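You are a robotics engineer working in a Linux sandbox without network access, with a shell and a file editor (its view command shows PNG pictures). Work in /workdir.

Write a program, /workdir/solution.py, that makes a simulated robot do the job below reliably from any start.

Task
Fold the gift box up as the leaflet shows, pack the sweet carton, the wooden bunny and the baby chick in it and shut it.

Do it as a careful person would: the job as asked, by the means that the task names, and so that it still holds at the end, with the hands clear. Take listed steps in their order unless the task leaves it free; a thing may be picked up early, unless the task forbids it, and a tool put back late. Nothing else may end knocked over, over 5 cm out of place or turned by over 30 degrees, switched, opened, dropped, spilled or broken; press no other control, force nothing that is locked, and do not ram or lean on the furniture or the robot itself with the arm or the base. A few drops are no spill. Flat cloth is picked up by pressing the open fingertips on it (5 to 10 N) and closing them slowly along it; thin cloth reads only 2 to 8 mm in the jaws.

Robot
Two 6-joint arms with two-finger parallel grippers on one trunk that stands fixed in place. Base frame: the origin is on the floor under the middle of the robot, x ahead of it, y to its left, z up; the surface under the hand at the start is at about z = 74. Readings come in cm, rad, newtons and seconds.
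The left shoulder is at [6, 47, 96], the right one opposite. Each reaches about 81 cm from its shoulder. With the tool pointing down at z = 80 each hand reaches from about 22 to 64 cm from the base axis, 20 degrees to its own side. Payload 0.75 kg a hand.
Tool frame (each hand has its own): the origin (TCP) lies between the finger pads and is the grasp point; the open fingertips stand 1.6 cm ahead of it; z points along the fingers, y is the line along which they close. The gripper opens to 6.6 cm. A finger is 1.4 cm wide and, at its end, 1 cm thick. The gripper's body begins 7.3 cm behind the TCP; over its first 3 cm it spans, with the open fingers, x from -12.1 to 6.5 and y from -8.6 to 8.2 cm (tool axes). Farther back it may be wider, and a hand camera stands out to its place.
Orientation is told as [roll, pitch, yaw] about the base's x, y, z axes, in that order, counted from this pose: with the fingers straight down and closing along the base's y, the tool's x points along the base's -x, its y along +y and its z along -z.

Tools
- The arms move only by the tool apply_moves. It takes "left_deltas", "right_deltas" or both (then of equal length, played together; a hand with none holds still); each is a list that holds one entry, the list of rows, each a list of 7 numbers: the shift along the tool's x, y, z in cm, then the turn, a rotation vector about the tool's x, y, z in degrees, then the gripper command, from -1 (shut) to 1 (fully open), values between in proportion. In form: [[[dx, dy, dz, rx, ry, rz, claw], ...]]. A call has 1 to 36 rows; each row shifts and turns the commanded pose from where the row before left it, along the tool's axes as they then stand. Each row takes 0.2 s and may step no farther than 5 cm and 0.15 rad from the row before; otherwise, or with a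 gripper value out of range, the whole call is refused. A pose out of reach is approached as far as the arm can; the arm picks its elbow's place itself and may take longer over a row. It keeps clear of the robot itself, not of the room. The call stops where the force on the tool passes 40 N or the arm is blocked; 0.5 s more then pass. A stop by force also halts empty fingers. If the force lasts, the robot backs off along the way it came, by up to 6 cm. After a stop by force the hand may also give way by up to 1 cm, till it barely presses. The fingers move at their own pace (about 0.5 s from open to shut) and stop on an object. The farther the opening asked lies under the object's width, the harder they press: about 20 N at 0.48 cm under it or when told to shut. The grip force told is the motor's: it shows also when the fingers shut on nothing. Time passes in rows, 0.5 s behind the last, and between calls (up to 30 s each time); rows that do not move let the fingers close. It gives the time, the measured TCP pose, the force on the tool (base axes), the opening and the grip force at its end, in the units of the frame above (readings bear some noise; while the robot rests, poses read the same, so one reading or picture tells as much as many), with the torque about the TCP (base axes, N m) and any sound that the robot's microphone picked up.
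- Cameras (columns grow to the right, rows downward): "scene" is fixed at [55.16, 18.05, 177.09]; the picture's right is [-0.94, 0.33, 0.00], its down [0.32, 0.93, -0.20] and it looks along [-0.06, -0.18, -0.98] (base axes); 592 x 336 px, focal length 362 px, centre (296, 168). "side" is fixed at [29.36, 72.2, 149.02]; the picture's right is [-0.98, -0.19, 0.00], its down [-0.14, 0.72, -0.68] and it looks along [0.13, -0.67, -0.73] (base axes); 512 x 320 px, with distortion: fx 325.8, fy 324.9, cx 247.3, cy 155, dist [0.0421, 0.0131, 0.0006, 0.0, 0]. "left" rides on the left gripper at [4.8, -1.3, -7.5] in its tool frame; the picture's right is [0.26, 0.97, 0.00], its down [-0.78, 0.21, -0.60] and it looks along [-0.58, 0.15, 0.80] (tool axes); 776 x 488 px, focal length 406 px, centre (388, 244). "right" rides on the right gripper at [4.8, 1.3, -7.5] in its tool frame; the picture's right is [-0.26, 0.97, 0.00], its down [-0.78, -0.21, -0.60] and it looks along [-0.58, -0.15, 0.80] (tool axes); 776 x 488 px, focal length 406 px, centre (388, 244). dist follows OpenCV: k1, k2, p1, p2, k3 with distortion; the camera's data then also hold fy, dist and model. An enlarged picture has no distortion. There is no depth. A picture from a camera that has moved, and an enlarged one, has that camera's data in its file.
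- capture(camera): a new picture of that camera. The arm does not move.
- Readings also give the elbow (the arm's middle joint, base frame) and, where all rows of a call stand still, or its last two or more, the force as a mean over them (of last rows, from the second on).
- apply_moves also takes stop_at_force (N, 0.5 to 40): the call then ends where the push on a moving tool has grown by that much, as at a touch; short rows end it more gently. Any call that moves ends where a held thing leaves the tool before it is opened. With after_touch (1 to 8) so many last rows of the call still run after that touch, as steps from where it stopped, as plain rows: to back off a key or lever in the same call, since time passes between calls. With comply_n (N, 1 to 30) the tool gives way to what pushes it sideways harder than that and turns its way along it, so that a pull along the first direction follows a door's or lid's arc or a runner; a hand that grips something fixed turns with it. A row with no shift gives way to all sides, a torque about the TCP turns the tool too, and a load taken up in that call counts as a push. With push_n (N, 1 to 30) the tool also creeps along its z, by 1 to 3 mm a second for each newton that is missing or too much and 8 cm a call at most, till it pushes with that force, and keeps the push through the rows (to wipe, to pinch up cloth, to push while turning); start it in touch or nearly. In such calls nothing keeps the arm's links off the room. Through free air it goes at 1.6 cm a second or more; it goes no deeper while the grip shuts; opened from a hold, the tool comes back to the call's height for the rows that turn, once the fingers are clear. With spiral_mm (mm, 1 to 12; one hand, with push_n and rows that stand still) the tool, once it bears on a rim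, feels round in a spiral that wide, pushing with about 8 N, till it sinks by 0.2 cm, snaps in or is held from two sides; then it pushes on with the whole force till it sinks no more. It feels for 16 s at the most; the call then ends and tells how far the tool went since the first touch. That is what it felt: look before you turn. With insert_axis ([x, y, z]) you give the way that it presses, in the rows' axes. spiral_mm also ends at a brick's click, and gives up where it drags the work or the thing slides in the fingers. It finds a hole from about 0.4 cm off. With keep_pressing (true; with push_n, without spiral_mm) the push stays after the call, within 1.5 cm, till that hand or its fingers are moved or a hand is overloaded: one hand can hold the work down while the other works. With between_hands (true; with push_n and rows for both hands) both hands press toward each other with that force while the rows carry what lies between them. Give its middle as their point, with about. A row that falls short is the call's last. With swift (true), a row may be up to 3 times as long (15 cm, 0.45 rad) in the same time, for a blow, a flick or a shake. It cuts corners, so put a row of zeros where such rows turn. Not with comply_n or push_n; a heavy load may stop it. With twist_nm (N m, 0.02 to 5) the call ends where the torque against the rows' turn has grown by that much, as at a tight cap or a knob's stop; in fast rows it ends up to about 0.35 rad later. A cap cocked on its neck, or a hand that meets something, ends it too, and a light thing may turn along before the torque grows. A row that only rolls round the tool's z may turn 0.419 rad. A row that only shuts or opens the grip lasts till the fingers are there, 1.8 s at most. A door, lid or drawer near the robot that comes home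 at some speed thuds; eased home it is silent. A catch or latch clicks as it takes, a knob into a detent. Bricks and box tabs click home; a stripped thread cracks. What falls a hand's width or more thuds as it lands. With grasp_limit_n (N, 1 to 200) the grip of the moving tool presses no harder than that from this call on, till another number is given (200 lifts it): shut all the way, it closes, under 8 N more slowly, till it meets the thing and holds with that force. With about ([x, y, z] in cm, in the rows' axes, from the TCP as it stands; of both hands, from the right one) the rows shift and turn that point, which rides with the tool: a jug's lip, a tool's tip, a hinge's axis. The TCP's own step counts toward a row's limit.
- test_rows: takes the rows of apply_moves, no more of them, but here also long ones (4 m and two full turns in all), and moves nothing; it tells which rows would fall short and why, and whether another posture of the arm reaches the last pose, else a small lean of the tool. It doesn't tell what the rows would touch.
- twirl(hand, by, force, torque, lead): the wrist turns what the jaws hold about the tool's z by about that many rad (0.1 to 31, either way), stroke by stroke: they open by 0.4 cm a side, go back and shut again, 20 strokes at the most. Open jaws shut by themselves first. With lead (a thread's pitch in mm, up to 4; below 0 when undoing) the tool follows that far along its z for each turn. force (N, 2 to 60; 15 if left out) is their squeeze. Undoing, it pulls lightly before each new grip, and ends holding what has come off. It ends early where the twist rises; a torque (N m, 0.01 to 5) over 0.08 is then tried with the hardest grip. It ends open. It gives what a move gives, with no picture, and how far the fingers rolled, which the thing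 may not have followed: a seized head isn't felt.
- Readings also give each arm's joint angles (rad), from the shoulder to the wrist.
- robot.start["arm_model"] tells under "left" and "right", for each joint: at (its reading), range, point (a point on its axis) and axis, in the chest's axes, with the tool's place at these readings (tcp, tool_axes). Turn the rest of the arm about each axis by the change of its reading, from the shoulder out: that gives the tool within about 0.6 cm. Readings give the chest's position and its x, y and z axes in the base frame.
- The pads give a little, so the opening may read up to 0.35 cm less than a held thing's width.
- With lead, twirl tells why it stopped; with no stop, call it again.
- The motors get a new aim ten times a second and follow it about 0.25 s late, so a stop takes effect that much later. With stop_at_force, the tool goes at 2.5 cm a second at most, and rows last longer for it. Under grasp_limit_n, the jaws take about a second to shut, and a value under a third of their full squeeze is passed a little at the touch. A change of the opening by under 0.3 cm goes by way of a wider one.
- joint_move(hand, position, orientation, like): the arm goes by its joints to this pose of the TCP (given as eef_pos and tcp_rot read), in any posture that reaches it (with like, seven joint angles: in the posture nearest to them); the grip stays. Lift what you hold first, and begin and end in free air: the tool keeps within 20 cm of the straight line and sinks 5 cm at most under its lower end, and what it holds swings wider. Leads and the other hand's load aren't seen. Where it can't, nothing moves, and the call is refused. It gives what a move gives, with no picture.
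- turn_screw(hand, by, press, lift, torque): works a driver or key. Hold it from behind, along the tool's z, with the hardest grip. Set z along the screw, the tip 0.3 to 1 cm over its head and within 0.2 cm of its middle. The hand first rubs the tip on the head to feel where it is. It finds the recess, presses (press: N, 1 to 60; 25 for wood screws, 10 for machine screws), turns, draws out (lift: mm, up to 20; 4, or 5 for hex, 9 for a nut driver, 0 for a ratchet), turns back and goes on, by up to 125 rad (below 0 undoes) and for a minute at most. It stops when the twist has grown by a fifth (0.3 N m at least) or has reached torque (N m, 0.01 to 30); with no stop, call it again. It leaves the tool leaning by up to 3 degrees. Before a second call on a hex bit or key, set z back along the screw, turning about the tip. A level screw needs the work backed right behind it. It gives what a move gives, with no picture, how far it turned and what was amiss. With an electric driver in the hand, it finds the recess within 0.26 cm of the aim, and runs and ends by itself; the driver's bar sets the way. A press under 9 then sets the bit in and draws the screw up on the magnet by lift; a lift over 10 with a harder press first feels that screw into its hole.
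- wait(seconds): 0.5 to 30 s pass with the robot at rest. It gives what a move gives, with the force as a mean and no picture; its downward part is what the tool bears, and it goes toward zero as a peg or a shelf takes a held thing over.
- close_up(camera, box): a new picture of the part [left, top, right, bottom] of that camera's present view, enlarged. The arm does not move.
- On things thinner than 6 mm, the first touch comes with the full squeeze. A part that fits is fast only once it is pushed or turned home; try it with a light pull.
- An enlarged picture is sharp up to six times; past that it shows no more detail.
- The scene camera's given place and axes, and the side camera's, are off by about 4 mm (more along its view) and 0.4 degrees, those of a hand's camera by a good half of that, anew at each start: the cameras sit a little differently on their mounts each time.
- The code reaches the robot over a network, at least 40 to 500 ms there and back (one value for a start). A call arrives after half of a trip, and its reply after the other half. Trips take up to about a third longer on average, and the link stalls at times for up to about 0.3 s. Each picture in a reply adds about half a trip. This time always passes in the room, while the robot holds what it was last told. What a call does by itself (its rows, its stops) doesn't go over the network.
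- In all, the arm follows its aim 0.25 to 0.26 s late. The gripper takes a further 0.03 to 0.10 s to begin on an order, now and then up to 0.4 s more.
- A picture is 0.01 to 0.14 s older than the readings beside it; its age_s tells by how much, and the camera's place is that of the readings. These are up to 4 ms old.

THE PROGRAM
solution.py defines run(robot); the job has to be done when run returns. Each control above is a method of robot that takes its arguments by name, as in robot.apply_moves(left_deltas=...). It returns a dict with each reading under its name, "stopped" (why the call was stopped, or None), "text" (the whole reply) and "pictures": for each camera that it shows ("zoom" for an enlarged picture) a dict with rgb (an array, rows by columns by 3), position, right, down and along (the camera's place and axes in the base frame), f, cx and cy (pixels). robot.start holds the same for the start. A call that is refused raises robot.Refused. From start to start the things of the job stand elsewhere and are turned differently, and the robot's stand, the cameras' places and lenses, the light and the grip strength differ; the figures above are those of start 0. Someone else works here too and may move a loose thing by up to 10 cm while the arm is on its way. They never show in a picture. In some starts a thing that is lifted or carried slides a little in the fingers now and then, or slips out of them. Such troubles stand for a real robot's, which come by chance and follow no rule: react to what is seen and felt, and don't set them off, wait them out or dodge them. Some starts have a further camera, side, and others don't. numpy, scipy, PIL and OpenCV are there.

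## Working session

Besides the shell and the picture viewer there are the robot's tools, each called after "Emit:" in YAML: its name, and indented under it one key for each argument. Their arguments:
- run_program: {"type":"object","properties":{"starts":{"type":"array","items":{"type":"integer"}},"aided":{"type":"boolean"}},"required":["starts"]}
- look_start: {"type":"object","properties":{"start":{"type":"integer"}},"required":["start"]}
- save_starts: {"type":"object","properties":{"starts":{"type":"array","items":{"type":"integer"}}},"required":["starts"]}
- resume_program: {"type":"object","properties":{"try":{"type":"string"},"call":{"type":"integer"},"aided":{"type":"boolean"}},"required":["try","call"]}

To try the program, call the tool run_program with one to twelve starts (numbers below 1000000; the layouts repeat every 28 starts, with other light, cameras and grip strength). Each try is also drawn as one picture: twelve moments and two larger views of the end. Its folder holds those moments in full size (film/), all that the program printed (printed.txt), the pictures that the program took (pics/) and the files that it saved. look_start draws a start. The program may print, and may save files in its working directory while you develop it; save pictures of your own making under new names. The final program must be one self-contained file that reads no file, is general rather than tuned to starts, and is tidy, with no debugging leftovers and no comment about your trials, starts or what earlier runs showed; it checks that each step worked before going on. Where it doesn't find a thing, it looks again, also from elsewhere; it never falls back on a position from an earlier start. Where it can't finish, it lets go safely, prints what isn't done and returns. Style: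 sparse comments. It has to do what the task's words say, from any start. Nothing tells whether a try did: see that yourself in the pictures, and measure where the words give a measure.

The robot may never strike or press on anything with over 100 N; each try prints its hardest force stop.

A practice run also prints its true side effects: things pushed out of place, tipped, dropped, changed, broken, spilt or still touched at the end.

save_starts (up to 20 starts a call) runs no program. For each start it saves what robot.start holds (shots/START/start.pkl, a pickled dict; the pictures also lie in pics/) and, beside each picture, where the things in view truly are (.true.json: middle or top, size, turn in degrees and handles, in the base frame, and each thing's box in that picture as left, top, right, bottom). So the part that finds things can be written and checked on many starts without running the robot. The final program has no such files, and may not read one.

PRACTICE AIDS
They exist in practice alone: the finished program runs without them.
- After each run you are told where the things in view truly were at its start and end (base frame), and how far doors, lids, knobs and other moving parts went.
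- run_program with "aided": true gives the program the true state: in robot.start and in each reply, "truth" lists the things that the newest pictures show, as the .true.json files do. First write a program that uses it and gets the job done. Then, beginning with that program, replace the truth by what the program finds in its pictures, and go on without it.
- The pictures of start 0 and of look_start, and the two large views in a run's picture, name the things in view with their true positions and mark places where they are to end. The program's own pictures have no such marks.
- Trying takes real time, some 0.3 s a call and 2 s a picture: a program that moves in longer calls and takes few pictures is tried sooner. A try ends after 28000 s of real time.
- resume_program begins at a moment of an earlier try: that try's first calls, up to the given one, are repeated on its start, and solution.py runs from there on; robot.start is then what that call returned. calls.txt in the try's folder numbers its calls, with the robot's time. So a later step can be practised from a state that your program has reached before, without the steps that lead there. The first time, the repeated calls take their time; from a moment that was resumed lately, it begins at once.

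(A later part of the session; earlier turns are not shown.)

```bash
cd /workdir && ls && wc -l m_*.py dev.py fake.py && cat mk && cat m_task.py
```

```text
__pycache__
c1.py
cal1.pkl
cnt.py
dev.py
e1.py
e10.py
e9.py
ed.py
ex1.py
f1.py
f1.txt
f2.txt
fake.py
g1.py
g2.py
g3.py
idx.pkl
idx.py
lay.py
lay2.py
lg
lib0.py
m_box.py
m_cal.py
m_core.py
m_job.py
m_motion.py
m_plan.py
m_room.py
m_task.py
m_track.py
m_vision.py
mk
off.py
old
p10.py
p9.py
pics
runs
sheet.py
shots
snap
solution.py
st.py
start0
t1.py
t10.py
t11.py
t2.py
t3.py
t4.py
t5.py
t6.py
t7.py
t8.py
t9.py
t_gift.py
t_survey.py
tc.py
tune.py
tv.pkl
tv.py
tw.py
v
vw.py
wb.py
wb2.py
wb3.py
why.py
   144 m_box.py
   225 m_cal.py
   173 m_core.py
   266 m_job.py
   191 m_motion.py
   116 m_plan.py
    86 m_room.py
   565 m_task.py
   239 m_track.py
   268 m_vision.py
   135 dev.py
    49 fake.py
  2457 total
#!/bin/bash
# mk CLASS MINUTES [probe starts]
cat > /workdir/solution.py <<F
import sys;sys.path.insert(0,'/workdir')
from dev import *
LIMIT[0]=$(( $(date +%s) + $2 * 60 ))
if START in [$3]: PROBE.append(1)
def run(robot): go(robot,$1)
F
from m_plan import *

# ---------------------------------------------------------------- folding
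PRELOADS = (3.6, 4.4, 3.0)
# each gift's way into the box, as y there and height over its final place; the bunny shoves the carton aside to make room
WAYS_IN = {"carton": [(-3.8, 1.5), (-3.8, 0)], "bunny": [(1.3, 1.5), (1.3, 0.3), (-0.45, 0.3), (0, 0.3), (0, 0)], "chick": [(4.5, 1.4), (3.95, 0.2), (3.95, 0)]}


def rim_stance(p, inward, edge, tilt, lean, camera):
    """The pose with the lowest corner of the shut fingers' back at p, facing an edge of the card.

    The tool tilts along the edge and leans away from the card; its camera looks along the edge (1) or against it (-1)."""
    R = tool_axes(-Z, cross(camera * edge, -Z))
    R = turn(cross(inward, Z), lean) @ turn(cross(Z, edge), tilt) @ R
    return p - R[:, 1] * np.sign(R[:, 1] @ inward) - 0.7 * R[:, 0] * np.sign(R[:, 0] @ edge), R


def in_tray(points, place):
    return ((points - [*place[:2], 0]) @ turn(Z, place[2]))[..., :2]


def outside_tray(points, place, half):
    """How far each point lies outside the tray's outline."""
    return (np.abs(in_tray(points, place)) - half).max(-1)


def side_wall(h):
    return tuple(f"{h} {part}" for part in ("outer", "top", "inner", "front ear", "back ear"))


class Folder(Planner):
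    def __init__(self, robot):
        super().__init__(robot)
        self.bent = {}

    def pressing(self, kind, g, seeds, spread, force, grip=-1, limit=6.5):
        """Ways to press the blank on the table: a place and a stance."""
        def plan(x, y, *stance):
            R = self.stance(g, *stance)
            return way(self.at(g, x, min(y, limit), CARD) + Z * bear(R, Z, gap_of(grip)), R, grip, -force * Z), ("floor", *side_wall(g)[:3])
        return Hold(kind, plan, seeds, spread, force)

    def on_floor(self, g):
        """Ways to press the floor with both open fingertips, so that the blank can't turn."""
        def plan(x, y, heading, lean):
            R = turn(Z, -SIDE[g] * heading) @ self.stance(g, -lean, 0, 0)
            return way(self.at(g, x, min(y, 6.5), CARD) + Z * bear(R, Z), R, 1, -19 * Z), ("floor", "front", *side_wall(g)[:3])
        if 4 < self.attempt < 9:
            return Hold("near floor", plan, [(-3, 4, 45, 35), (-3, 2, 20, 30)], (0.7, 2, 8, 6), 19)
        return Hold("floor", plan, [(-1, 2, 55, 35), (-1, 5, 70, 47), (0, 2, 20, 30)], (1.5, 2, 12, 8), 19)

    def on_flap(self, g):
        return self.pressing("flap", g, [(0, 18.5, 0, 17, -90), (0, 18.5, 0, 35, 90)], (0, 0.5, 0, 8, 0), 18, 1, 19.5)

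    def on_front(self, g):
        """Ways to pinch the standing front wall."""
        def plan(y, out, camera):
            R = self.stance(g, 0, out, camera)
            return way(self.box.folded({"front": 91}).point([-WIDE - 3.6, SIDE[g] * min(y, 5.5), 0], "front"), R, grip_of(3)), ("front",)
        now, upright = (box.point([-WIDE - 4.8, 0, 0], "front") for box in (self.box, self.box.folded({"front": 91})))
        return Hold("front", plan, [(2.8, 35, -90), (4, 30, 90), (1.4, 33, -90)], (1, 7, 0), 7, pinch=True, entry=now - upright)

    def on_tuck(self, g):
        """Ways to pinch the standing tuck flap."""
        def plan(out, aside, camera):
            c, s = polar(out)
            R = tool_axes(self.box.vector([-c, -SIDE[g] * s, 0], "tuck"), self.box.vector([0, 0, -SIDE[g] * camera], "tuck"))
            return way(self.box.point([TUCK_AT + 2.0, SIDE[g] * aside, 0], "tuck"), R, 0), ("tuck", "lid")
        return Hold("tuck", plan, [(35, 4, 1), (55, 5, 1), (55, 5, -1)], (12, 0.5, 0), 2, pinch=True)

    def behind(self, g):
        """Ways to set a finger behind the box, so that it can't slide away."""
        def plan(y, height, *stance):
            R, n = self.stance(g, *stance), -self.box.vector(Z, "back")
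            return way(self.box.point([WIDE + height, SIDE[g] * y, 0], "back") + n * (0.1 + bear(R, n)), R, -1), ("back", "lid")
        return Hold("behind", plan, [(3, 3.5, 45, 65, camera) for camera in (0, 90, 180)], (1, 0.5, 8, 6, 30), 0)

    def shift_tray(self, h, place):
        """Moves the tray to that place by its rim, gripped near the corner that lies on the blank."""
        now, half = self.tray
        places = np.linspace(now, place, 4)
        card = box_cloud(self.box)[:, :3]
        corner = half * np.sign(in_tray(card[outside_tray(card, now, half).argmin()], now))

        def pose(at, side, along, camera, tilt):
            across = np.eye(3)[round(side)] * np.sign(corner[round(side)])
            rim = np.array([*corner, 0]) - 0.1 * across - along * np.eye(3)[1 - round(side)] * np.sign(corner[1 - round(side)])
            turned = turn(Z, at[2])
            R = turned @ turn(across, tilt) @ tool_axes(-Z, camera * across)
            return turned @ rim + [*at[:2], TABLE + 0.5 + bear(R, Z)], R

        def plan(*option):
            return [(way(*pose(at, *option), grip_of(2.4)), self.box, ("tray", *NAMES)) for at in (now, place)]

        def act(*option):
            path = [pose(at, *option) for at in places]
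            self.travel(h, path[0][0] + 4 * Z, path[0][1], grip_of(2.4))
            self.settle(h)
            self.move(h, way(*path[0], speed=4), way(), way(grip=-1), *[way()] * 4)
            if self.arms[h].gap > 1.2:
                raise Failed("the tray's rim is not in the fingers")
            self.move(h, *[way(p + 0.4 * Z, R, speed=3) for p, R in path], way(*path[-1]), way(), *[way(grip=grip_of(2.4))] * 3, way(path[-1][0] + 5 * Z, speed=6))
            return {}
        return Step(h, plan, [(side, 3, camera, 0) for side in (0, 1) for camera in (1, -1)], (0, 0.7, 0, 8), act)

    def catch_edge(self, h, p, R, inward, more=0.0):
        """Sets the shut fingertips on the table and slides them to p, against an edge. Gives how far from p it was felt, and the force on it."""
        arm, preload = self.arms[h], PRELOADS[(self.attempt - 1) % len(PRELOADS)] + more
        self.travel(h, p - 0.8 * inward + Z, R, -1)
        self.settle(h)
        self.move(h, way(p - 0.8 * inward, speed=3), way(push=-4 * Z), way(push=-9 * Z))
        level, down = p + (arm.pose[0] - p) * Z, 2.5
        self.move(h, way(level - 0.8 * inward, push=-3 * Z), way(level, push=preload * inward - 4 * Z, speed=2), *[way(push=preload * inward - f * Z) for f in (3, down)])
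        for _ in range(5):
            stuck, hovering = (arm.pose[0] - p) @ inward < -0.4, arm.pose[0][2] > level[2] + 0.06
            if not (stuck or hovering):
                break
            down += 3 if hovering else -1.2  # rubber that sticks on the table slides once it presses less
            self.move(h, way(push=preload * inward - down * Z))
        error = level - p + np.interp((arm.pose[0] - p) @ inward, (-1.1, -0.4, 0, 0.6), (-0.7, 0, 0, 0.6)) * inward
        self.move(h, way(p + error, push=preload * inward - max(down - 1, 1.5) * Z))
        return error, preload

    def pry(self, h, pose, inward, more, stages):
        """Lifts an edge by the fingers' friction, while the holding hand twists against their push so that the blank can't turn.

        A stage is the angles that pose(angle) goes through and the seconds that the crease is then given to set."""
        holder = self.arms[OTHER[h]]
        error, preload = self.catch_edge(h, *pose(0), inward, more)
        holder.twist = -0.7 * cross(pose(0)[0] - holder.pose[0], preload * inward)[2] / 100
        self.move(OTHER[h], way(push=holder.push))
        for angles, seconds in stages:
            self.move(h, *[way(pose(a)[0] + error, pose(a)[1], push=preload * inward, speed=12) for a in angles])
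            if seconds:
                self.wait(seconds)
        holder.twist = 0.0
        self.move(h, way(), way(self.arms[h].goal[0] - 2.5 * inward))
        self.move(OTHER[h], way(push=holder.push))

    def lift_back(self, h):
        """Raises back wall, lid and tuck flap as one, by the flap's side edge."""
        inward, ahead = self.along(h, 0, -1, 0), self.box.vector(X)

        def pose(a, tilt):
            c, s = polar(a)
            ce, se = polar(a + min(a / 4, 3))
            R = turn(self.box.vector([ce, 0, se]), -SIDE[h] * np.interp(a, (0, 2, 10, 20, 36), (-4, 9, 14, 16, 35))) @ self.stance(h, -tilt, 0, 0)
            return self.at(h, WIDE + 17.7 * c, 7.84, 17.7 * s) - R[:, 1] * np.sign(R[:, 1] @ inward) + 0.7 * R[:, 0] * np.sign(R[:, 0] @ ahead), R

        def plan(tilt):
            return [(way(*pose(a, tilt), -1), self.box.folded({"back": b, "lid": b / 4}), ("tuck", "lid")) for a, b in ((0, 0), (3, 2), (20, 17), (44, 38))]

        def act(tilt):
            stages = [((0.5, 1.2, 2, 3), 0), ((6, 10, 15), 0), ((20, 25, 30), 3), ((35, 40, 44), 5), ((40, 35, 30), 0)]
            self.pry(h, lambda a: pose(a, tilt), inward, 0.6 * (self.box["back"] < 3), stages)
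            return {"back": 12, "lid": 0}
        return Step(h, plan, [(14,)], (4,), act, self.on_floor(OTHER[h]))

    def lift_lid(self, h):
        """Lifts the lid by its wing's far edge, so that the tuck flap stays off the table and is easier to catch."""
        inward, edge = self.along(h, -0.942, -0.337, 0), self.along(h, -0.337, 0.942, 0)

        def pose(a, tilt, camera):
            c, s = polar(a)
            return rim_stance(self.at(h, 8.35 + 11.85 * c, 11.45, 11.85 * s), inward, edge, tilt, np.interp(a, (0, 4.5, 13), (-4, 10, 16)), camera)

        def plan(*option):
            return [(way(*pose(a, *option), -1), self.box.folded({"back": a / 2, "lid": a / 2}), (f"{h} wing", "lid", "tuck")) for a in (0, 4.5, 16, 38)]

        def act(*option):
            self.pry(h, lambda a: pose(a, *option), inward, 1.2, [((1.5, 3, 4.5), 0), ((8, 11, 16, 22, 30, 38), 4), ((30, 22, 16), 0)])
            return {"back": 3, "lid": 3}
        return Step(h, plan, [(7, 1), (7, -1)], (2, 0), act, self.on_floor(OTHER[h]))

    def bend_back(self, h, angle):
        """Hooks the shut fingers behind the tuck flap and bends the back wall over."""
        now = self.box["back"]
        start = max(now - 14, 5)
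        deep, rest = 7.84 - min(2.84, 17.8 * np.radians(now - start) * 0.8), max(0.6 * angle - 14, start)

        def pose(a, y, *option):
            c, s = polar(a)
            stance = (np.interp(a, (start, angle), ends) for ends in zip(option[:3], option[3:]))
            return self.at(h, WIDE + 17.8 * c + 0.9 * s, y, 17.8 * s - 0.9 * c), self.stance(h, *stance)

        def plan(*option):
            return [(way(*pose(start, y, *option), -1), self.box, touched) for y, touched in ((10.5, ()), (deep, ("tuck", "lid")))] + \
                   [(way(*pose(a + 6, 5, *option), -1), self.box.folded({"back": a, "lid": 9}), ("tuck", "lid")) for a in np.linspace(now + 10, angle, 5)]

        def act(*option):
            self.travel(h, *pose(start, 10.5, *option), -1)
            self.move(h, way(*pose(start, deep, *option), speed=8), *[way(*pose(a, 5, *option), speed=12) for a in np.linspace(start, angle + 6, 14)[1:]])
            self.wait(8 if angle > 100 else 5)
            self.bent["back"] = angle
            self.move(h, *[way(*pose(a, 5, *option), speed=12) for a in np.linspace(angle, rest, 8)], way(*pose(rest, 11, *option)))
            return {"back": 0.58 * angle, "lid": 5}
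        if now < 40:
            return Step(h, plan, [(0, 48, 90, 0, 48, 90)], (8, 2, 15, 8, 6, 20), act, self.on_flap(OTHER[h]))
        return Step(h, plan, [(0, 40, 60, 0, 20, 30), (0, 40, 0, 0, 25, 0)], (8, 4, 25, 8, 8, 25), act, self.on_flap(OTHER[h]))

    def carry(self, h, place):
        """Moves the box by its standing tuck flap."""
        boxes = [self.box.placed(at) for at in np.linspace(self.box.state[:3], place, 7)]

        def pose(box, out, aside, back=0.0):
            c, s = polar(out)
            R = tool_axes(box.vector([-c, -SIDE[h] * s, 0], "tuck"), box.vector([0, 0, -SIDE[h]], "tuck"))
            return box.point([TUCK_AT + 1.0, SIDE[h] * aside, 0], "tuck") - back * R[:, 2], R

        def plan(*option):
            raised = [(p + 3 * Z, R) for p, R in (pose(box, *option) for box in boxes[::6])]
            return [(way(*pose(box, *option), 0), box, ("tuck", "lid")) for box in boxes[::3]] + \
                   [(way(*at, 0), box, ("tuck", "lid")) for box, up in zip(boxes[::6], raised) for at in (up, pose(box, *option, 7))]

        def act(*option):
            path = [pose(box, *option) for box in boxes]
            self.travel(h, *pose(self.box, *option, 7), 1)
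            self.confirm()
            self.move(h, way(*path[0], speed=8), way(grip=-1), way(), way(), way())
            self.carrying = True
            self.move(h, *[way(p + 3 * Z, R, speed=6) for p, R in path], way(), way())
            self.carrying, self.box = False, boxes[-1]
            self.move(h, way(*path[-1], speed=4), way(), way(grip=1), way(), way(), way(*pose(self.box, *option, 7), speed=8))
            return {}
        return Step(h, plan, [(30, 4), (55, 5)], (12, 0.5), act)

    def lift_front(self, h):
        """Raises the front wall by its edge."""
        forward, edge = self.box.vector(X), self.along(h, 0, 1, 0)

        def pose(a, aside, tilt, camera):
            c, s = polar(a)
            r = np.interp(a, (30, 62), (5.98, 4.8))
            return rim_stance(self.at(h, -WIDE - r * c - 0.1 * s, aside, r * s), forward, edge, tilt, np.interp(a, (0, 6, 17), (-4, 10, 16)), camera)

        def plan(*option):
            return [(way(*pose(a, *option), -1), self.box.folded({"front": a}), ("front",)) for a in (0, 6, 17, 50, 95)]

        def act(*option):
            def arc(*angles):
                error, preload = self.catch_edge(h, *pose(0, *option), forward)
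                self.move(h, *[way(pose(a, *option)[0] + error, pose(a, *option)[1], push=np.interp(a, (45, 72), (preload, 0)) * forward, speed=8) for a in angles])
            # a first short lift leaves the edge off the table, where the fingers get a safe hold of it
            arc(2, 4, 6, 11, 17, 24)
            self.wait(2)
            self.move(h, way(), way(pose(0, *option)[0] - 0.8 * forward + 1.5 * Z, pose(0, *option)[1]))
< truncated lines 341-407 >
... up by its edge."""
        inward, edge = self.along(h, 0, -1, 0), -self.box.vector(X)

        def pose(a, x, tilt):
            c, s = polar(a)
            return rim_stance(self.at(h, x, 15.4 + 5.98 * c, 5.98 * s), inward, edge, np.interp(a, (2, 20), (7, tilt)), np.interp(a, (0, 9, 33), (-4, 10, 25)), -1)

        def plan(*option):
            return [(way(*pose(a, *option), -1), self.rolled(h, 0, a), (f"{h} inner",)) for a in (0, 20, 33, 62)]

        def act(*option):
            error, preload = self.catch_edge(h, *pose(0, *option), inward)
            lead = (0, 0.25, 0.1, 0.4)[(self.attempt - 1) % 4]
            self.move(h, *[way(pose(a, *option)[0] + error + np.interp(a, (0, 14), (lead, 0.4)) * inward, pose(a, *option)[1], push=-preload * self.along(h, 0, *polar(a)), speed=8)
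                           for a in (2, 5, 9, 19, 33, 48, 62)])
            self.wait(4)
            self.move(h, way(*pose(45, *option), speed=8), way(pose(30, *option)[0] - 3 * inward))
            return {f"{h} top": 5, f"{h} inner": 23}
        return Step(h, plan, [(0, 0)], (0.4, 5), act, self.on_front(OTHER[h]))

    def leaning(self, h, lean, tilt, camera):
        """Tool axes that close across a side wall, and the way out of the box along their closing line."""
        inward = self.along(h, 0, -1, 0)
        R = turn(cross(inward, Z), lean) @ self.stance(h, -tilt, 0, camera)
        return R, -R[:, 1] * np.sign(R[:, 1] @ inward)

    def on_side(self, h, box, lean, reach, x, tilt, camera=0):
        """The pose with the shut fingers on the back of a side's inner wall, that far from its crease."""
        R, out = self.leaning(h, lean, tilt, camera)
        n = -box.vector(Z, f"{h} inner")
        under = (5.8 - reach) * np.tan(np.radians(np.clip(90 - lean - box[f"{h} outer"] - box.over(h), 0, 35)))
        return box.point([x, SIDE[h] * (INNER_AT + reach), 0], f"{h} inner") + n * (0.1 + under + bear(R, n, -1)) + 0.5 * out, R, -1

    def raise_side(self, h):
        """Gets under a side wall's lifted end and pushes the wall up against the ears."""
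        inward, over = self.along(h, 0, -1, 0), self.box.over(h)
        boxes = [self.rolled(h, *a) for a in ((10, over + 28), (24, max(over + 28, 54)), (44, 63), (66, 68), (89, 80), (62, 62), (40, 36))]

        def entry(x, tilt, late):
            R, out = self.leaning(h, 28, tilt, 0)
            edges = [self.rolled(h, 0, over + a).point([x, SIDE[h] * 21.4, 0], f"{h} inner") for a in (0, 10, 22)]
            under = R[:, 2] * min(edges[0][2] - TABLE - 0.65, 1.6) / -R[2, 2] + out + 0.3 * inward
            return [way(edges[0] + under - 1.8 * inward, R, -1)] + [way(edge + under, speed=4) for edge in edges]

        def course(x, tilt, late):
            return [way(*self.on_side(h, box, lean, reach, x, np.interp(box[f"{h} outer"], (0, 90), (tilt, late))), speed=6)
                    for box, lean, reach in zip(boxes, (28, 26, 22, 20, 20, 20, 22), (3.6, 3, 2.8, 2.6, 2.6, 2.6, 2.6))]

        def plan(*option):
            return [(point, box, side_wall(h)) for point, box in zip(entry(*option)[:1] + course(*option), [self.box] + boxes)]

        def act(*option):
            self.travel(h, *entry(*option)[0][:3])
            self.move(h, *entry(*option), *course(*option)[:5], *[way()] * 15)
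            self.move(h, *course(*option)[5:])
            return {f"{h} outer": 48, f"{h} top": 10, f"{h} inner": 28}
        return Step(h, plan, [(0, 0, 28)], (0.4, 5, 4), act, self.on_front(OTHER[h]))

    def crease_side(self, h):
        """Pushes a raised side wall against the ears and presses the narrow strip on its top flat."""
        arm, inward = self.arms[h], self.along(h, 0, -1, 0)
        outer, top, inner = (self.box[name] for name in side_wall(h)[:3])
        boxes = [self.box.folded(dict(zip(side_wall(h), folds))) for folds in [(a, top, inner) for a in np.linspace(outer, 91, 4)] + [(90, 20, 70)]]

        def path(x, tilt, late, camera):
            poses = [self.on_side(h, box, lean, 0.4, x, np.interp(box[f"{h} outer"], (50, 90), (tilt, late)), camera) for box, lean in zip(boxes, (16, 14, 11, 8, 0))]
            return [(poses[0][0] - 2 * inward, *poses[0][1:])] + poses

        def plan(*option):
            return [(way(*pose), box, side_wall(h)) for pose, box in zip(path(*option), [self.box] + boxes)]

        def act(*option):
            poses = path(*option)
            self.travel(h, *poses[0])
            self.settle(h)
            self.move(h, *[way(*pose, speed=4) for pose in poses[1:-1]])
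            self.move(h, way(*poses[-1], push=inward - 2 * Z, speed=2), way(push=2 * inward - 8 * Z), way(push=3 * inward - 14 * Z))
            start = arm.pose[0]
            for force in (6, 8, 10, 11):
                self.press(h, force * inward - 23 * Z)
                if arm.pose[0][2] < start[2] - 0.3 or (arm.pose[0] - start) @ inward > 1:
                    break
            self.wait(3)
            self.move(h, way(push=2 * inward - 8 * Z), way(), way(poses[-1][0] - 1.5 * inward + 1.5 * Z, speed=4), way(poses[-1][0] - 5 * inward + 4 * Z))
            return {f"{h} outer": 50, f"{h} top": 45, f"{h} inner": 45}
        return Step(h, plan, [(0, 15, 22, 180), (0.8, 16, 38, 0)], (0.4, 6, 3, 0), act, self.on_front(OTHER[h]))

    def roll_side(self, h):
        """Takes a creased side wall between the fingers, rolls it over the ears and draws its tabs into their slots."""
        arm, inward, outer = self.arms[h], self.along(h, 0, -1, 0), self.box[f"{h} outer"]
        boxes = [self.rolled(h, *a) for a in [(a, 110) for a in np.linspace(outer, 90, 3)] + [(90, a) for a in (122, 143, 162, 180)]]

        def path(x, first, tilt, late):
            first = max(first, 22)
            wide = np.interp(first, (22, 42), (5.2, 3))
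            # the tool's lean, its opening and its depth below the ridge
            course = [(first, wide, 0.9), (first / 2 + 9, wide / 2 + 1.5, 0.9), (17, 3, 0.9), (8, 2.6, 1.3), (2, 2.2, 2), (0, 1.5, 2.5), (0, 0.7, 2.5)]
            poses = []
            for box, (lean, gap, deep) in zip(boxes, course):
                R, out = self.leaning(h, lean, np.interp(lean, (4, 22), (late, tilt)), 180)
                aside = 0.1 + deep * np.tan(np.radians(max(lean + box[f"{h} outer"] - 90, 0))) - gap / 2
                poses.append((box.point([x, SIDE[h] * TOP_AT, 0], f"{h} outer") - deep * self.along(h, 0, *polar(90 - lean)) + aside * out, R, grip_of(gap)))
            return [(poses[0][0] - 2 * inward + 2.5 * Z, *poses[0][1:])] + poses

        def plan(*option):
            return [(way(*pose), box, side_wall(h)) for pose, box in zip(path(*option), [self.box] + boxes)]

        def act(*option):
            poses = path(*option)
            p, R, _ = poses[-1]
            self.travel(h, *poses[0])
            self.settle(h)
            self.move(h, *[way(*pose, speed=4) for pose in poses[1:4]])
            for pose in poses[4:-1]:
                self.move(h, way(*pose, speed=2), way())
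                if arm.pose[0][2] > pose[0][2] + 1.3:
                    raise Failed("the side wall does not go between the fingers")
            for lift in (0.3, 0.7, 1.2):
                self.move(h, way(p + lift * Z, R, -1, speed=1), *[way()] * 5, grasp_limit_n=10)
                if arm.gap < 0.8:
                    break
            if 0.3 < arm.gap < 1.3:
                self.move(h, way(), way(), way(p - 0.9 * Z, push=-6 * Z, speed=2), way(push=-6 * Z), grasp_limit_n=3)
            self.move(h, way(grip=grip_of(2.5), push=-3 * Z), way(), way(p - 4.5 * R[:, 2], speed=8), grasp_limit_n=200)
            return {f"{h} outer": 90, f"{h} top": 88, f"{h} inner": 92}
        return Step(h, plan, [(-0.6, 26, 6, 18), (0.8, 30, 40, 26)], (0.3, 3, 6, 4), act, self.on_front(OTHER[h]))

    def click_side(self, h):
        """Presses a rolled wall down till its tabs click."""
        def pose(x, *stance):
            R = self.stance(h, *stance)
            return self.at(h, x, 8.85, HIGH + 0.3) + Z * bear(R, Z), R

        def plan(*option):
            return [(way(*pose(*option), -1), self.box, side_wall(h)[:3])]

        def act(*option):
            p, R = pose(*option)
            self.travel(h, p + 1.5 * Z, R, -1)
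            self.move(h, way(p, speed=3), way(push=-6 * Z), way(push=-14 * Z), *[way(push=-23 * Z)] * 3)
            self.move(h, way(), way(p + 3 * Z, speed=8))
            return {f"{h} outer": 90, f"{h} top": 90, f"{h} inner": 90}
        return Step(h, plan, [(0, -14, 4, 180), (0, -33, 4, 0)], (0.3, 6, 2, 8), act, self.on_front(OTHER[h]))

    def pack(self, h, gift):
        arm, wide = self.arms[h], grip_of(gift.width + 1.5)

        def poses(ahead, out, flip, pick_ahead, pick_out):
            R = turn(Z, gift.heading + flip - self.box.state[2]) @ self.stance(h, ahead + pick_ahead, out + pick_out, 180)
            S = self.stance(h, ahead, out, 180)
            height, x = 0.25 + bear(R, Z, gift.width + 1.5), 0.5 - 0.6 * polar(flip)[0] * (gift.name == "bunny")
            course = [self.box.point([x, y, 0.1 + max(height, 0.15 + bear(S, Z, gift.width)) + up]) for y, up in WAYS_IN[gift.name]]
            return gift.foot + height * Z, R, [course[0] + 7 * Z] + course, S

        def plan(*option):
            p, R, course, S = poses(*option)
            return [(way(p + up * Z, R, wide), self.box, ("tray",)) for up in (0, 8)] + [None] + \
                   [(way(goal, S, grip_of(gift.width)), self.box, ("floor",)) for goal in (course[0], course[1], course[-1])]

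        def set_down(R, course):
            self.travel(h, course[0], R, load=gift.width)
            self.settle(h)
            self.move(h, way(course[1], speed=8))
            if abs(arm.gap - gift.width) > 1.3 or arm.pose[0][2] > course[1][2] + 0.9:
                raise Failed(f"the {gift.name} did not get down")
            self.move(h, *[way(p, speed=3) for p in course[2:]], way())
            self.carrying = False
            self.move(h, way(grip=grip_of(arm.gap + 0.78)), way(), way(), way(course[-1] + 1.2 * Z, speed=3), way(course[1] + 2 * Z), way(course[0], speed=8), grasp_limit_n=200)

        def act(*option):
            p, R, course, S = poses(*option)
            self.travel(h, p + 5.5 * Z, R, wide)
            self.settle(h)
            self.confirm()
            p = p + self.aim(h, gift)
            self.move(h, way(p + 4 * Z, speed=6), way(p), way(), way(grip=-1), *[way()] * 5, grasp_limit_n=14)
            if abs(arm.gap - gift.width) > 1.3:
                raise Failed(f"the {gift.name} is not in the fingers")
            self.carrying = True
            self.stowed.discard(gift.name)
            try:
                self.move(h, way(p + 8 * Z, speed=10))
                set_down(S, course)
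            except Failed:
                if self.carrying and arm.gap > 1.5:
                    self.back_out(h)
                    set_down(R, [p + 8 * Z, p + 1.5 * Z, p])
                raise
            self.stowed.add(gift.name)
            self.note({gift.name: Gift(gift.name, [*course[-1][:2], TABLE + CARD], self.box.state[2] - option[2])})
            return {}
        seeds = [(-18, 0, flip, 0, 0) for flip in (0, 180) + (90, 270) * (gift.name == "chick")]
        return Step(h, plan, seeds, (2, 0.7, 0, 2.5, 0.7 if gift.name == "chick" else 1.6), act)

    def fold_tuck(self, h, angle):
        """Pinches the tuck flap from the side and turns it about its crease."""
        now, left = self.box["tuck"], self.box.folded({"tuck": 0.6 * angle})

        def bent(a):
            return self.box.folded({"tuck": a, "lid": self.box["lid"] + min((a - now) / 2, 9)})

        def pose(box, slant, camera, back=0.0):
            c, s = polar(slant)
            R = tool_axes(box.vector([-s, -SIDE[h] * c, 0], "tuck"), box.vector([0, 0, camera], "tuck"))
            return box.point([TUCK_AT + 2.8, SIDE[h] * 5.8, 0], "tuck") - back * R[:, 2], R

        def plan(*option):
            boxes = [bent(a) for a in np.linspace(now, angle, 5)]
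            return [(way(*pose(self.box, *option, 5), 0), self.box, ("tuck",))] + [(way(*pose(box, *option), -0.9), box, ("tuck", f"{h} wing")) for box in boxes]

        def act(*option):
            self.travel(h, *pose(self.box, *option, 5), 0.3)
            self.move(h, way(*pose(self.box, *option), speed=6), *[way(grip=-1)] * 4)
            self.move(h, *[way(*pose(bent(a), *option), speed=5) for a in np.linspace(now, angle, 12)[1:]])
            self.wait(7)
            self.move(h, way(*pose(bent(0.8 * angle), *option), speed=5), way(*pose(left, *option)), *[way(grip=-0.4)] * 3, way(*pose(left, *option, 6), speed=8))
            return {"tuck": 0.59 * angle}
        return Step(h, plan, [(17, 1), (17, -1)], (10, 0), act, self.behind(OTHER[h]))

    def shut_lid(self, h):
        """Brings the lid down with a finger on the tuck flap, which it bends in, and then with the other one on the lid."""
        back, tuck, total = self.box["back"], self.box["tuck"], self.box["back"] + self.box["lid"]
        course = [(total, tuck - 25), (total, tuck)] + [(total + 14, tuck + 16)] * bool(total < 125) + [c for c in [(122, 98), (138, 112)] if c[0] > total + 18]
        course = (course + [(max(total, 148), 113), (157, 111)]) * bool(total < 157)
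        boxes, ends = ([self.box.folded({"lid": a - back, "tuck": t}) for a, t in part] for part in (course, ((167, 100), (180, 90))))

        def path(y, out, first, last, camera):
            def axes(a):
                R = self.stance(h, np.interp(a, (100, 150), (first, last)), out, camera)
                return R, R[:, 1] * np.sign(R[:, 1] @ self.box.vector(X))
            poses = []
            for box, (a, _) in zip(boxes, course):
                (R, rear), n = axes(a), -box.vector(Z, "tuck")
                p = box.point([TUCK_AT + 2.7, SIDE[h] * y, 0], "tuck") + n * (0.1 + 0.7 * abs(R[:, 0] @ n) + max(n @ rear, 0))
                poses.append((p + 2.25 * rear, R, grip_of(4.5)))
            R, rear = axes(180)
            lid = [(box.point([TUCK_AT - 4.2, SIDE[h] * y, 0], "lid") + Z * (0.1 + 0.7 * abs(R[2, 0])) - 3.2 * rear, R, grip_of(6.4)) for box in ends]
            return (poses or [(lid[0][0] + 4 * Z, *lid[0][1:])]) + lid

        def plan(*option):
            return [(way(*pose), box, ("tuck", "lid")) for pose, box in zip(path(*option), [self.box] + boxes[1:] + ends)]

        def act(*option):
            poses = path(*option)
            self.travel(h, *poses[0])
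            for pose in poses[1:]:
                self.move(h, way(*pose, speed=4))
            self.move(h, way(push=-6 * Z))
            if self.arms[h].pose[0][2] < poses[-1][0][2] + 0.6:
                self.wait(10)
            self.move(h, way(poses[-1][0] + 5 * Z, speed=5))
            return {"lid": 178 - back, "tuck": 90}
        return Step(h, plan, [(0, 25, 0, -12, 90), (0, 25, 0, -12, -90)], (1, 8, 8, 4, 0), act, self.behind(OTHER[h]))
```

```bash
cd /workdir && cat m_job.py && cat m_plan.py
```

```text
from m_task import *

# ---------------------------------------------------------------- the job
FLOOR = [(x, y) for x in (-5.5, 0, 5.5, 10) for y in (-9, -4.5, 0, 4.5, 9)]
LEFT_FLAP, RIGHT_FLAP = ([(x, s * y) for x in (-5.5, 0, 5.5) for y in (13, 17, 21.5)] for s in (1, -1))
# for each stage of the work: the ranges of x, y, yaw and distance from the right shoulder in which the arms do well, and the table that it needs
PLACES = {
    "front wall": ([(41.5, 43.5), (7, 15), (-12, 2), (0, 69)], FLOOR + LEFT_FLAP + RIGHT_FLAP + [(-13.3, 3.5), (-13.3, -3.5)] + [(-11, y) for y in (-12, -6, 0, 6, 12)]),
    "right side": ([(33, 42), (6, 14), (-5, 10), (0, 67)], FLOOR + LEFT_FLAP + RIGHT_FLAP + [(0, -23.8)]),
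    "rest": ([(33, 38), (-1, 8), (8, 16), (0, 58.5)], FLOOR + LEFT_FLAP + [(0, 23.8)] + [(x, -13) for x in (-4, 2, 8)]),
}


class Job(Folder):
    def __init__(self, robot):
        super().__init__(robot)
        self.held = None
        self.tries = Counter()
        self.clicked = Counter()
        self.cleared = self.packed = False
        self.tray_home = None

    def better_place(self, stage):
        """Where the box had better stand for a stage of the work, or None if it stands well enough."""
        (ranges, spots), now = map(np.array, PLACES[stage]), self.box.state[:3]
        places = np.r_[[now], grid(np.arange(26, 48, 0.5), np.arange(-6, 25), np.arange(-20, 25, 4))]
        figures = np.c_[places, np.linalg.norm(places[:, :2] - self.arms["right"].shoulder[:2], axis=1)]
        cost = (((figures - np.clip(figures, *ranges.T)) / [1.5, 3, 10, 2.5]) ** 2).sum(1) + 0.002 * (((places - now) / [1, 1, 3]) ** 2).sum(1)
        c, s = polar(places[:, 2:])
        x, y = places[:, :1] + c * spots[:, 0] - s * spots[:, 1], places[:, 1:2] + s * spots[:, 0] + c * spots[:, 1]
        free = map_coordinates(self.free, [(x - TABLE_X[0, 0]) / CELL, (y - TABLE_Y[0, 0]) / CELL], order=1)
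        for gift in self.gifts.values():
            if not self.inside(gift):
                free = np.minimum(free, np.hypot(x - gift.foot[0], y - gift.foot[1]) - 4)
        cost += 8 * (np.maximum(1.1 - free, 0) ** 2).sum(1) + 0.2 * np.maximum(2.5 - free.min(1), 0)
        return places[cost.argmin()] if cost[0] > cost.min() + 0.7 else None

    def take_hold(self, g, hold, grasp):
        (p, R, grip, *_), touched = hold.plan(*grasp)
        back = -5 * R[:, 2] if hold.pinch else 1.2 * Z
        self.travel(g, p + hold.entry + back, R, grip)
        self.settle(g, 0.3)
        self.confirm()
        self.move(g, way(p + hold.entry, speed=5), *[way(grip=-1)] * (4 * hold.pinch), way(p, push=-hold.force / 2 * Z), way(push=-hold.force * Z))
        self.held = g, hold.kind, touched, [way(), *[way(grip=grip)] * (3 * hold.pinch), way(p + back, speed=6)]

    def holds(self, h):
        return bool(self.held) and self.held[0] == h

    def let_go(self):
        if self.held:
            (g, _, _, release), self.held = self.held, None
            self.arms[g].twist = 0.0
            self.move(g, *release)
            self.watch(g)

    def look(self, folds):
        """Updates the box from new pictures. folds: the creases that were worked on, with their likely folds, or None for any."""
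        before = self.box
        self.box, share = self.see(folds)
        if share > 0.7 and np.linalg.norm(self.box.state[:2] - before.state[:2]) < 2.5:
            return
        best = self.box, share
        for _ in range(2):
            self.box = before
            best = max(best, self.search(folds), key=lambda found: found[1])
            self.box, share = best
            if share > 0.6:
                return
            self.parked = {}
            self.stand_back(True)
        if share < 0.45:
            raise Stuck("the box is not to be made out")

    def perform(self, hands, make):
        """Does a step with the hand that has room for it, the other one holding the box meanwhile. make(hand) gives the step."""
        if self.held and OTHER[self.held[0]] in hands:
            step = make(OTHER[self.held[0]])
            if step.hold and step.hold.kind == self.held[1]:
                room, option, _ = self.choose(step, borne=self.held[2])
                if room > 0.1:
                    return step.act(*option)
        self.let_go()
        choices = []
        for step in map(make, hands):
            if not step.hold:
                self.rest(OTHER[step.h])
            choices.append((*self.choose(step, step.hold), step))
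            if choices[-1][0] > 0.6:
                break
        room, option, grasp, step = max(choices, key=lambda choice: choice[0])
        if room < -1:
            raise Failed("there is no room to work")
        if step.hold:
            self.watch(step.h)
            self.take_hold(OTHER[step.h], step.hold, grasp)
            self.look({})
            if not self.held:
                raise Failed("the box is not held")
            step = make(step.h)
            step.seeds = option[None]
            option = self.choose(step)[1]
        else:
            self.rest(OTHER[step.h])
        return step.act(*option)

    def wanting(self, name, wish, least):
        return self.box[name] < (wish if self.tries[f"fold the {name}"] < 2 else least)

    def overfold(self, name, first):
        """How far to push a crease so that it springs back to square."""
        return min(self.bent[name] + (89 - self.box[name]) / 0.6, 168) if name in self.bent else first

    def moving(self, stage):
        place = self.better_place(stage) if self.tries[f"move the box for the {stage}"] < 2 else None
        return place is not None and (f"move the box for the {stage}", HANDS, lambda h: self.carry(h, place))

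    def clearing(self):
        """A tray that lies on the blank is shifted off it, by as little as will do."""
        if self.cleared:
            return None
        if self.tray_home is not None:
            self.take_stock()
        (now, half), card = self.tray, box_cloud(self.box)[:, :3]
        if self.tray_home is None:
            self.tray_home = now
        self.cleared = outside_tray(card, now, half).min() > -0.3 or self.tries["shift the tray"] >= 3
        if not self.cleared:
            near = np.r_[card, self.room[self.room[:, 2] < TABLE + 0.1, :3]]
            near = near[outside_tray(near, now, half) < 8]
            home = self.tray_home + Z * 90 * round((now[2] - self.tray_home[2]) / 90)
            moves = [m for m in grid(*[np.arange(-4, 4.1, 0.5)] * 2, np.arange(-12, 13, 4)) if math.hypot(*m[:2]) < 3.7]
            move = min(moves, key=lambda m: ((m / [5, 5, 25]) ** 2).sum() + 4 * max(1.3 - outside_tray(near, home + m, half).min(), 0) ** 2)
            return "shift the tray", HANDS[::-1], lambda h: self.shift_tray(h, home + move)

    def walls(self):
        box = self.box
        if box["back"] < 9:
            by_wing = box["back"] < 2 and self.tries["lift the back wall"] % 3 == 2
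            return "lift the back wall", HANDS, self.lift_lid if by_wing else self.lift_back
        if box["back"] < 62:
            return "raise the back wall", HANDS, lambda h: self.bend_back(h, 88 if box["back"] < 40 else 138)
        if box["front"] < 30:
            return self.moving("front wall") or ("lift the front wall", HANDS, self.lift_front)
        if "front" not in self.bent and self.bent.get("back", 0) < 150:
            return "fold the back", HANDS, lambda h: self.bend_back(h, 152)
        if self.wanting("front", 76, 68):
            return "fold the front", HANDS, lambda h: self.bend_front(h, self.overfold("front", 147))
        if all(box[f"{h} outer"] < 8 and box.over(h) < 12 for h in HANDS) and (move := self.moving("right side")):
            return move
        for side in HANDS:
            for wall, angle in (("back", 148), ("front", 152)):
                if self.wanting(name := f"{side} {wall} ear", 78, 65):
                    return f"fold the {name}", [side], lambda h: self.fold_ear(h, wall, self.overfold(name, angle))
        if abs(box["back"] - 88) > 5.5 and self.tries["square the back wall"] < 2:
            return "square the back wall", ["right"], self.square_back

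    def sides(self):
        box = self.box
        for h in HANDS[::-1]:
            if box[f"{h} outer"] < 25 and box.over(h) < 15:
                return (h == "left" and self.moving("rest")) or (f"lift the {h} side", [h], self.lift_side)
            if box[f"{h} outer"] < 25:
                return f"raise the {h} side", [h], self.raise_side
            if box[f"{h} outer"] < 80 or box.over(h) < 155:
                if box.over(h) < 76 and self.tries[f"crease the {h} side"] < 3:
                    return f"crease the {h} side", [h], self.crease_side
                return f"roll the {h} side in", [h], self.roll_side
            if self.clicked[h] < 2 and self.tries[f"click the {h} side home"] < 2:
                return f"click the {h} side home", [h], self.click_side

    def packing(self):
        if self.packed:
            return None
        self.let_go()
        for h in HANDS:
            self.rest(h)
        self.find_gifts()
        for name in GIFTS:
            if name not in self.gifts:
                raise Stuck(f"the {name} is not to be seen")
            if not self.inside(self.gifts[name]):
                self.note({}, but=name)
                return self.moving("rest") or (f"pack the {name}", HANDS[::-1], lambda h: self.pack(h, self.gifts[name]))
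        self.packed = True

    def lid(self):
        box = self.box
        if box["back"] + box["lid"] < 125:
            for side in HANDS:
                if self.wanting(name := f"{side} wing", 85, 80):
                    return f"fold the {name}", [side], lambda h: self.fold_wing(h, self.overfold(name, 152))
            if self.wanting("tuck", 45, 30):
                return "fold the tuck", ["right"], lambda h: self.fold_tuck(h, 95)
        if box["back"] + box["lid"] < 172:
            return "shut the lid", ["right"], self.shut_lid

    def next_step(self):
        """What is to be done next: its name, the hands that can do it, and what makes the step for a hand."""
        begun = any(self.box[f"{h} outer"] > 25 for h in HANDS)
        return self.clearing() or (not begun and self.walls()) or self.sides() or self.packing() or self.lid()

    def stand_back(self, failed):
        """Takes the hands that are not holding the box aside; after a failure both, the way that they have come."""
        for _ in range(4):
            with suppress(Failed):
                for h in HANDS:
                    if failed and not self.holds(h):
                        self.back_out(h)
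                if failed:
                    self.let_go()
                for h in HANDS:
                    if h not in self.parked and not self.holds(h):
                        self.watch(h)
                return
            failed = True
        raise Stuck("the hands can't get clear")

    def work(self):
        for _ in range(90):
            clicks, folds = self.clicks, None
            try:
                if not (todo := self.next_step()):
                    return self.let_go()
                name, hands, make = todo
                self.tries[name] += 1
                self.attempt = self.tries[name]
                if self.attempt > 12:
                    raise Stuck(f"could not {name}")
                folds = self.perform(hands, make)
                for arm in self.arms.values():
                    arm.shy = 0.0
                self.clicked[hands[0]] += self.clicks - clicks
                if self.clicked[hands[0]] >= 2:
                    self.locked |= dict(zip(side_wall(hands[0]), (90, 88, 92, 90, 90)))
            except Failed:
                self.carrying = False
            self.stand_back(folds is None)
            self.look(folds)
        raise Stuck("too much went wrong")

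    def left_to_do(self):
        if not self.box:
            return "all of it"
        folded = all(self.box[f"{h} outer"] > 80 and self.box.over(h) > 155 for h in HANDS)
        loose = [f"pack the {name}" for name in GIFTS if name not in self.gifts or not self.inside(self.gifts[name])]
        return ", ".join(["fold the box up"] * (not folded) + loose + ["shut the lid"])

    def give_up(self):
        """Opens the fingers and takes both hands clear."""
        with suppress(Failed, Stuck, self.robot.Refused):
            self.stand_back(True)
        for h in HANDS:
            with suppress(Failed, self.robot.Refused):
                self.move(h, way(grip=1))
                self.rest(h)


def run(robot):
    job = Job(robot)
    try:
        job.calibrate()
        job.work()
    except (Failed, Stuck, robot.Refused) as reason:
        job.give_up()
        print(f"Stopped: {reason}. Not done: {job.left_to_do()}.")
from m_cal import *

# ---------------------------------------------------------------- choosing stances


def polar(angle):
    return np.cos(np.radians(angle)), np.sin(np.radians(angle))


def bear(R, n, gap=0.0):
    """How far the fingertips reach from their middle in that direction."""
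    return 0.7 * abs(R[:, 0] @ n) + (1.0 + gap / 2) * abs(R[:, 1] @ n)


class Options:
    """A family of ways to do something: plan(*numbers) for numbers around the seeds."""

    def __init__(self, plan, seeds, spread):
        self.plan, self.seeds, self.spread = plan, np.array(seeds, float), np.array(spread, float)


class Hold(Options):
    """Ways to hold the box while the other hand works: by a pinch or a touch, and with a force downward. The hold is taken at a shift of entry."""

    def __init__(self, kind, plan, seeds, spread, force, pinch=False, entry=0):
        super().__init__(plan, seeds, spread)
        self.kind, self.force, self.pinch, self.entry = kind, force, pinch, entry


class Step(Options):
    """Ways for a hand to do a piece of work: act(*numbers) does it and gives the creases that it has worked on, with their likely folds."""

    def __init__(self, h, plan, seeds, spread, act, hold=None):
        super().__init__(plan, seeds, spread)
        self.h, self.act, self.hold = h, act, hold


class Planner(Eyes):
    attempt = 1

    def at(self, h, x, y, z):
        """A place by the box, with y toward that hand's side and z from the table."""
        return self.box.point([x, SIDE[h] * y, z - CARD / 2])

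    def along(self, h, x, y, z):
        return self.box.vector([x, SIDE[h] * y, z])

    def stance(self, h, ahead, out, camera):
        """Tool axes that lean toward the lid and to the hand's own side, its camera turned inward from the lid; degrees."""
        z = -unit(self.along(h, np.tan(np.radians(ahead)), np.tan(np.radians(out)), 1))
        c, s = polar(camera)
        return tool_axes(z, cross(self.along(h, c, -s, 0), z))

    def rooms(self, h, stages, held, borne, clouds):
        """The room that the hand has at each stage, and the other hand where it holds the box meanwhile.

        A stage is a waypoint, the box as it then stands and what the fingers may touch."""
        def cloud(box, touched):
            key = (box.state.tobytes(), touched)
            if key not in clouds:
                clouds[key] = np.r_[self.things * np.float32([1, 1, 1, "tray" in touched]), box_cloud(box, touched)]
            return clouds[key]

        arm, other = self.arms[h], self.arms[OTHER[h]]
        rest, borne = (held[0][:3], held[1]) if held else ((*other.goal, other.grip), borne)
        q, miss, bent = other.posture(*rest[:2])
        if held:
            yield min(ease(other, q, miss), leeway(other, *held[0][:4]))
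        beside, before = arm_cloud(other, *rest), None
        if shy := max(arm.shy, other.shy):
            beside = np.r_[beside, beside + np.float32([0, 2 * SIDE[h] * shy, -2 * shy, 0])]
        for stage in stages:
            if stage is None:
                before = None
                continue
            point, box, touched = stage
            q, miss, elbow = arm.posture(*point[:2])
            yield ease(arm, q, miss) if before is None or np.abs(q - before).max() < 2.5 else -2
            yield clearance(arm, *point[:3], np.r_[cloud(box, touched), beside], elbow)
            before = q
            if borne:
                yield clearance(other, *rest, cloud(box, borne), bent)

    def choose(self, work, hold=None, borne=(), tries=250):
        """The room that the best numbers found for a step and for the other hand's hold leave, and these numbers.

        Where that hand holds the box already, borne names the panels that it touches."""
        h, n, clouds, rng = work.h, len(work.spread), {}, np.random.default_rng(self.attempt)
        seeds = [np.r_[a, b] for a in work.seeds for b in (hold.seeds if hold else [[]])]
        spread = np.r_[work.spread, hold.spread if hold else []]

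        def worth(option, floor=-np.inf):
            total = 0.0
            for room in self.rooms(h, work.plan(*option[:n]), hold and hold.plan(*option[n:]), borne, clouds):
                total -= max(1.2 - room, 0) ** 2
                if total < floor:
                    break
            return total

        best = (-np.inf,)
        for score, k in sorted(((worth(seed), k) for k, seed in enumerate(seeds)), reverse=True)[:3]:
            step = np.zeros(len(spread))
            for i in range(tries):
                if score + 0.03 * step @ step > -0.15:
                    break
                trial = step + rng.normal(size=len(step)) * (rng.random(len(step)) < 3 / len(step)) * (0.8, 0.25)[i % 2]
                cost = 0.03 * trial @ trial
                if (value := worth(seeds[k] + trial * spread, score + cost) - cost) > score:
                    step, score = trial, value
            if score > best[0]:
                best = (score, seeds[k] + step * spread)
            if best[0] > -1:
                break
        option = best[1]
        room = min(self.rooms(h, work.plan(*option[:n]), hold and hold.plan(*option[n:]), borne, clouds))
        return room, option[:n], option[n:]
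```

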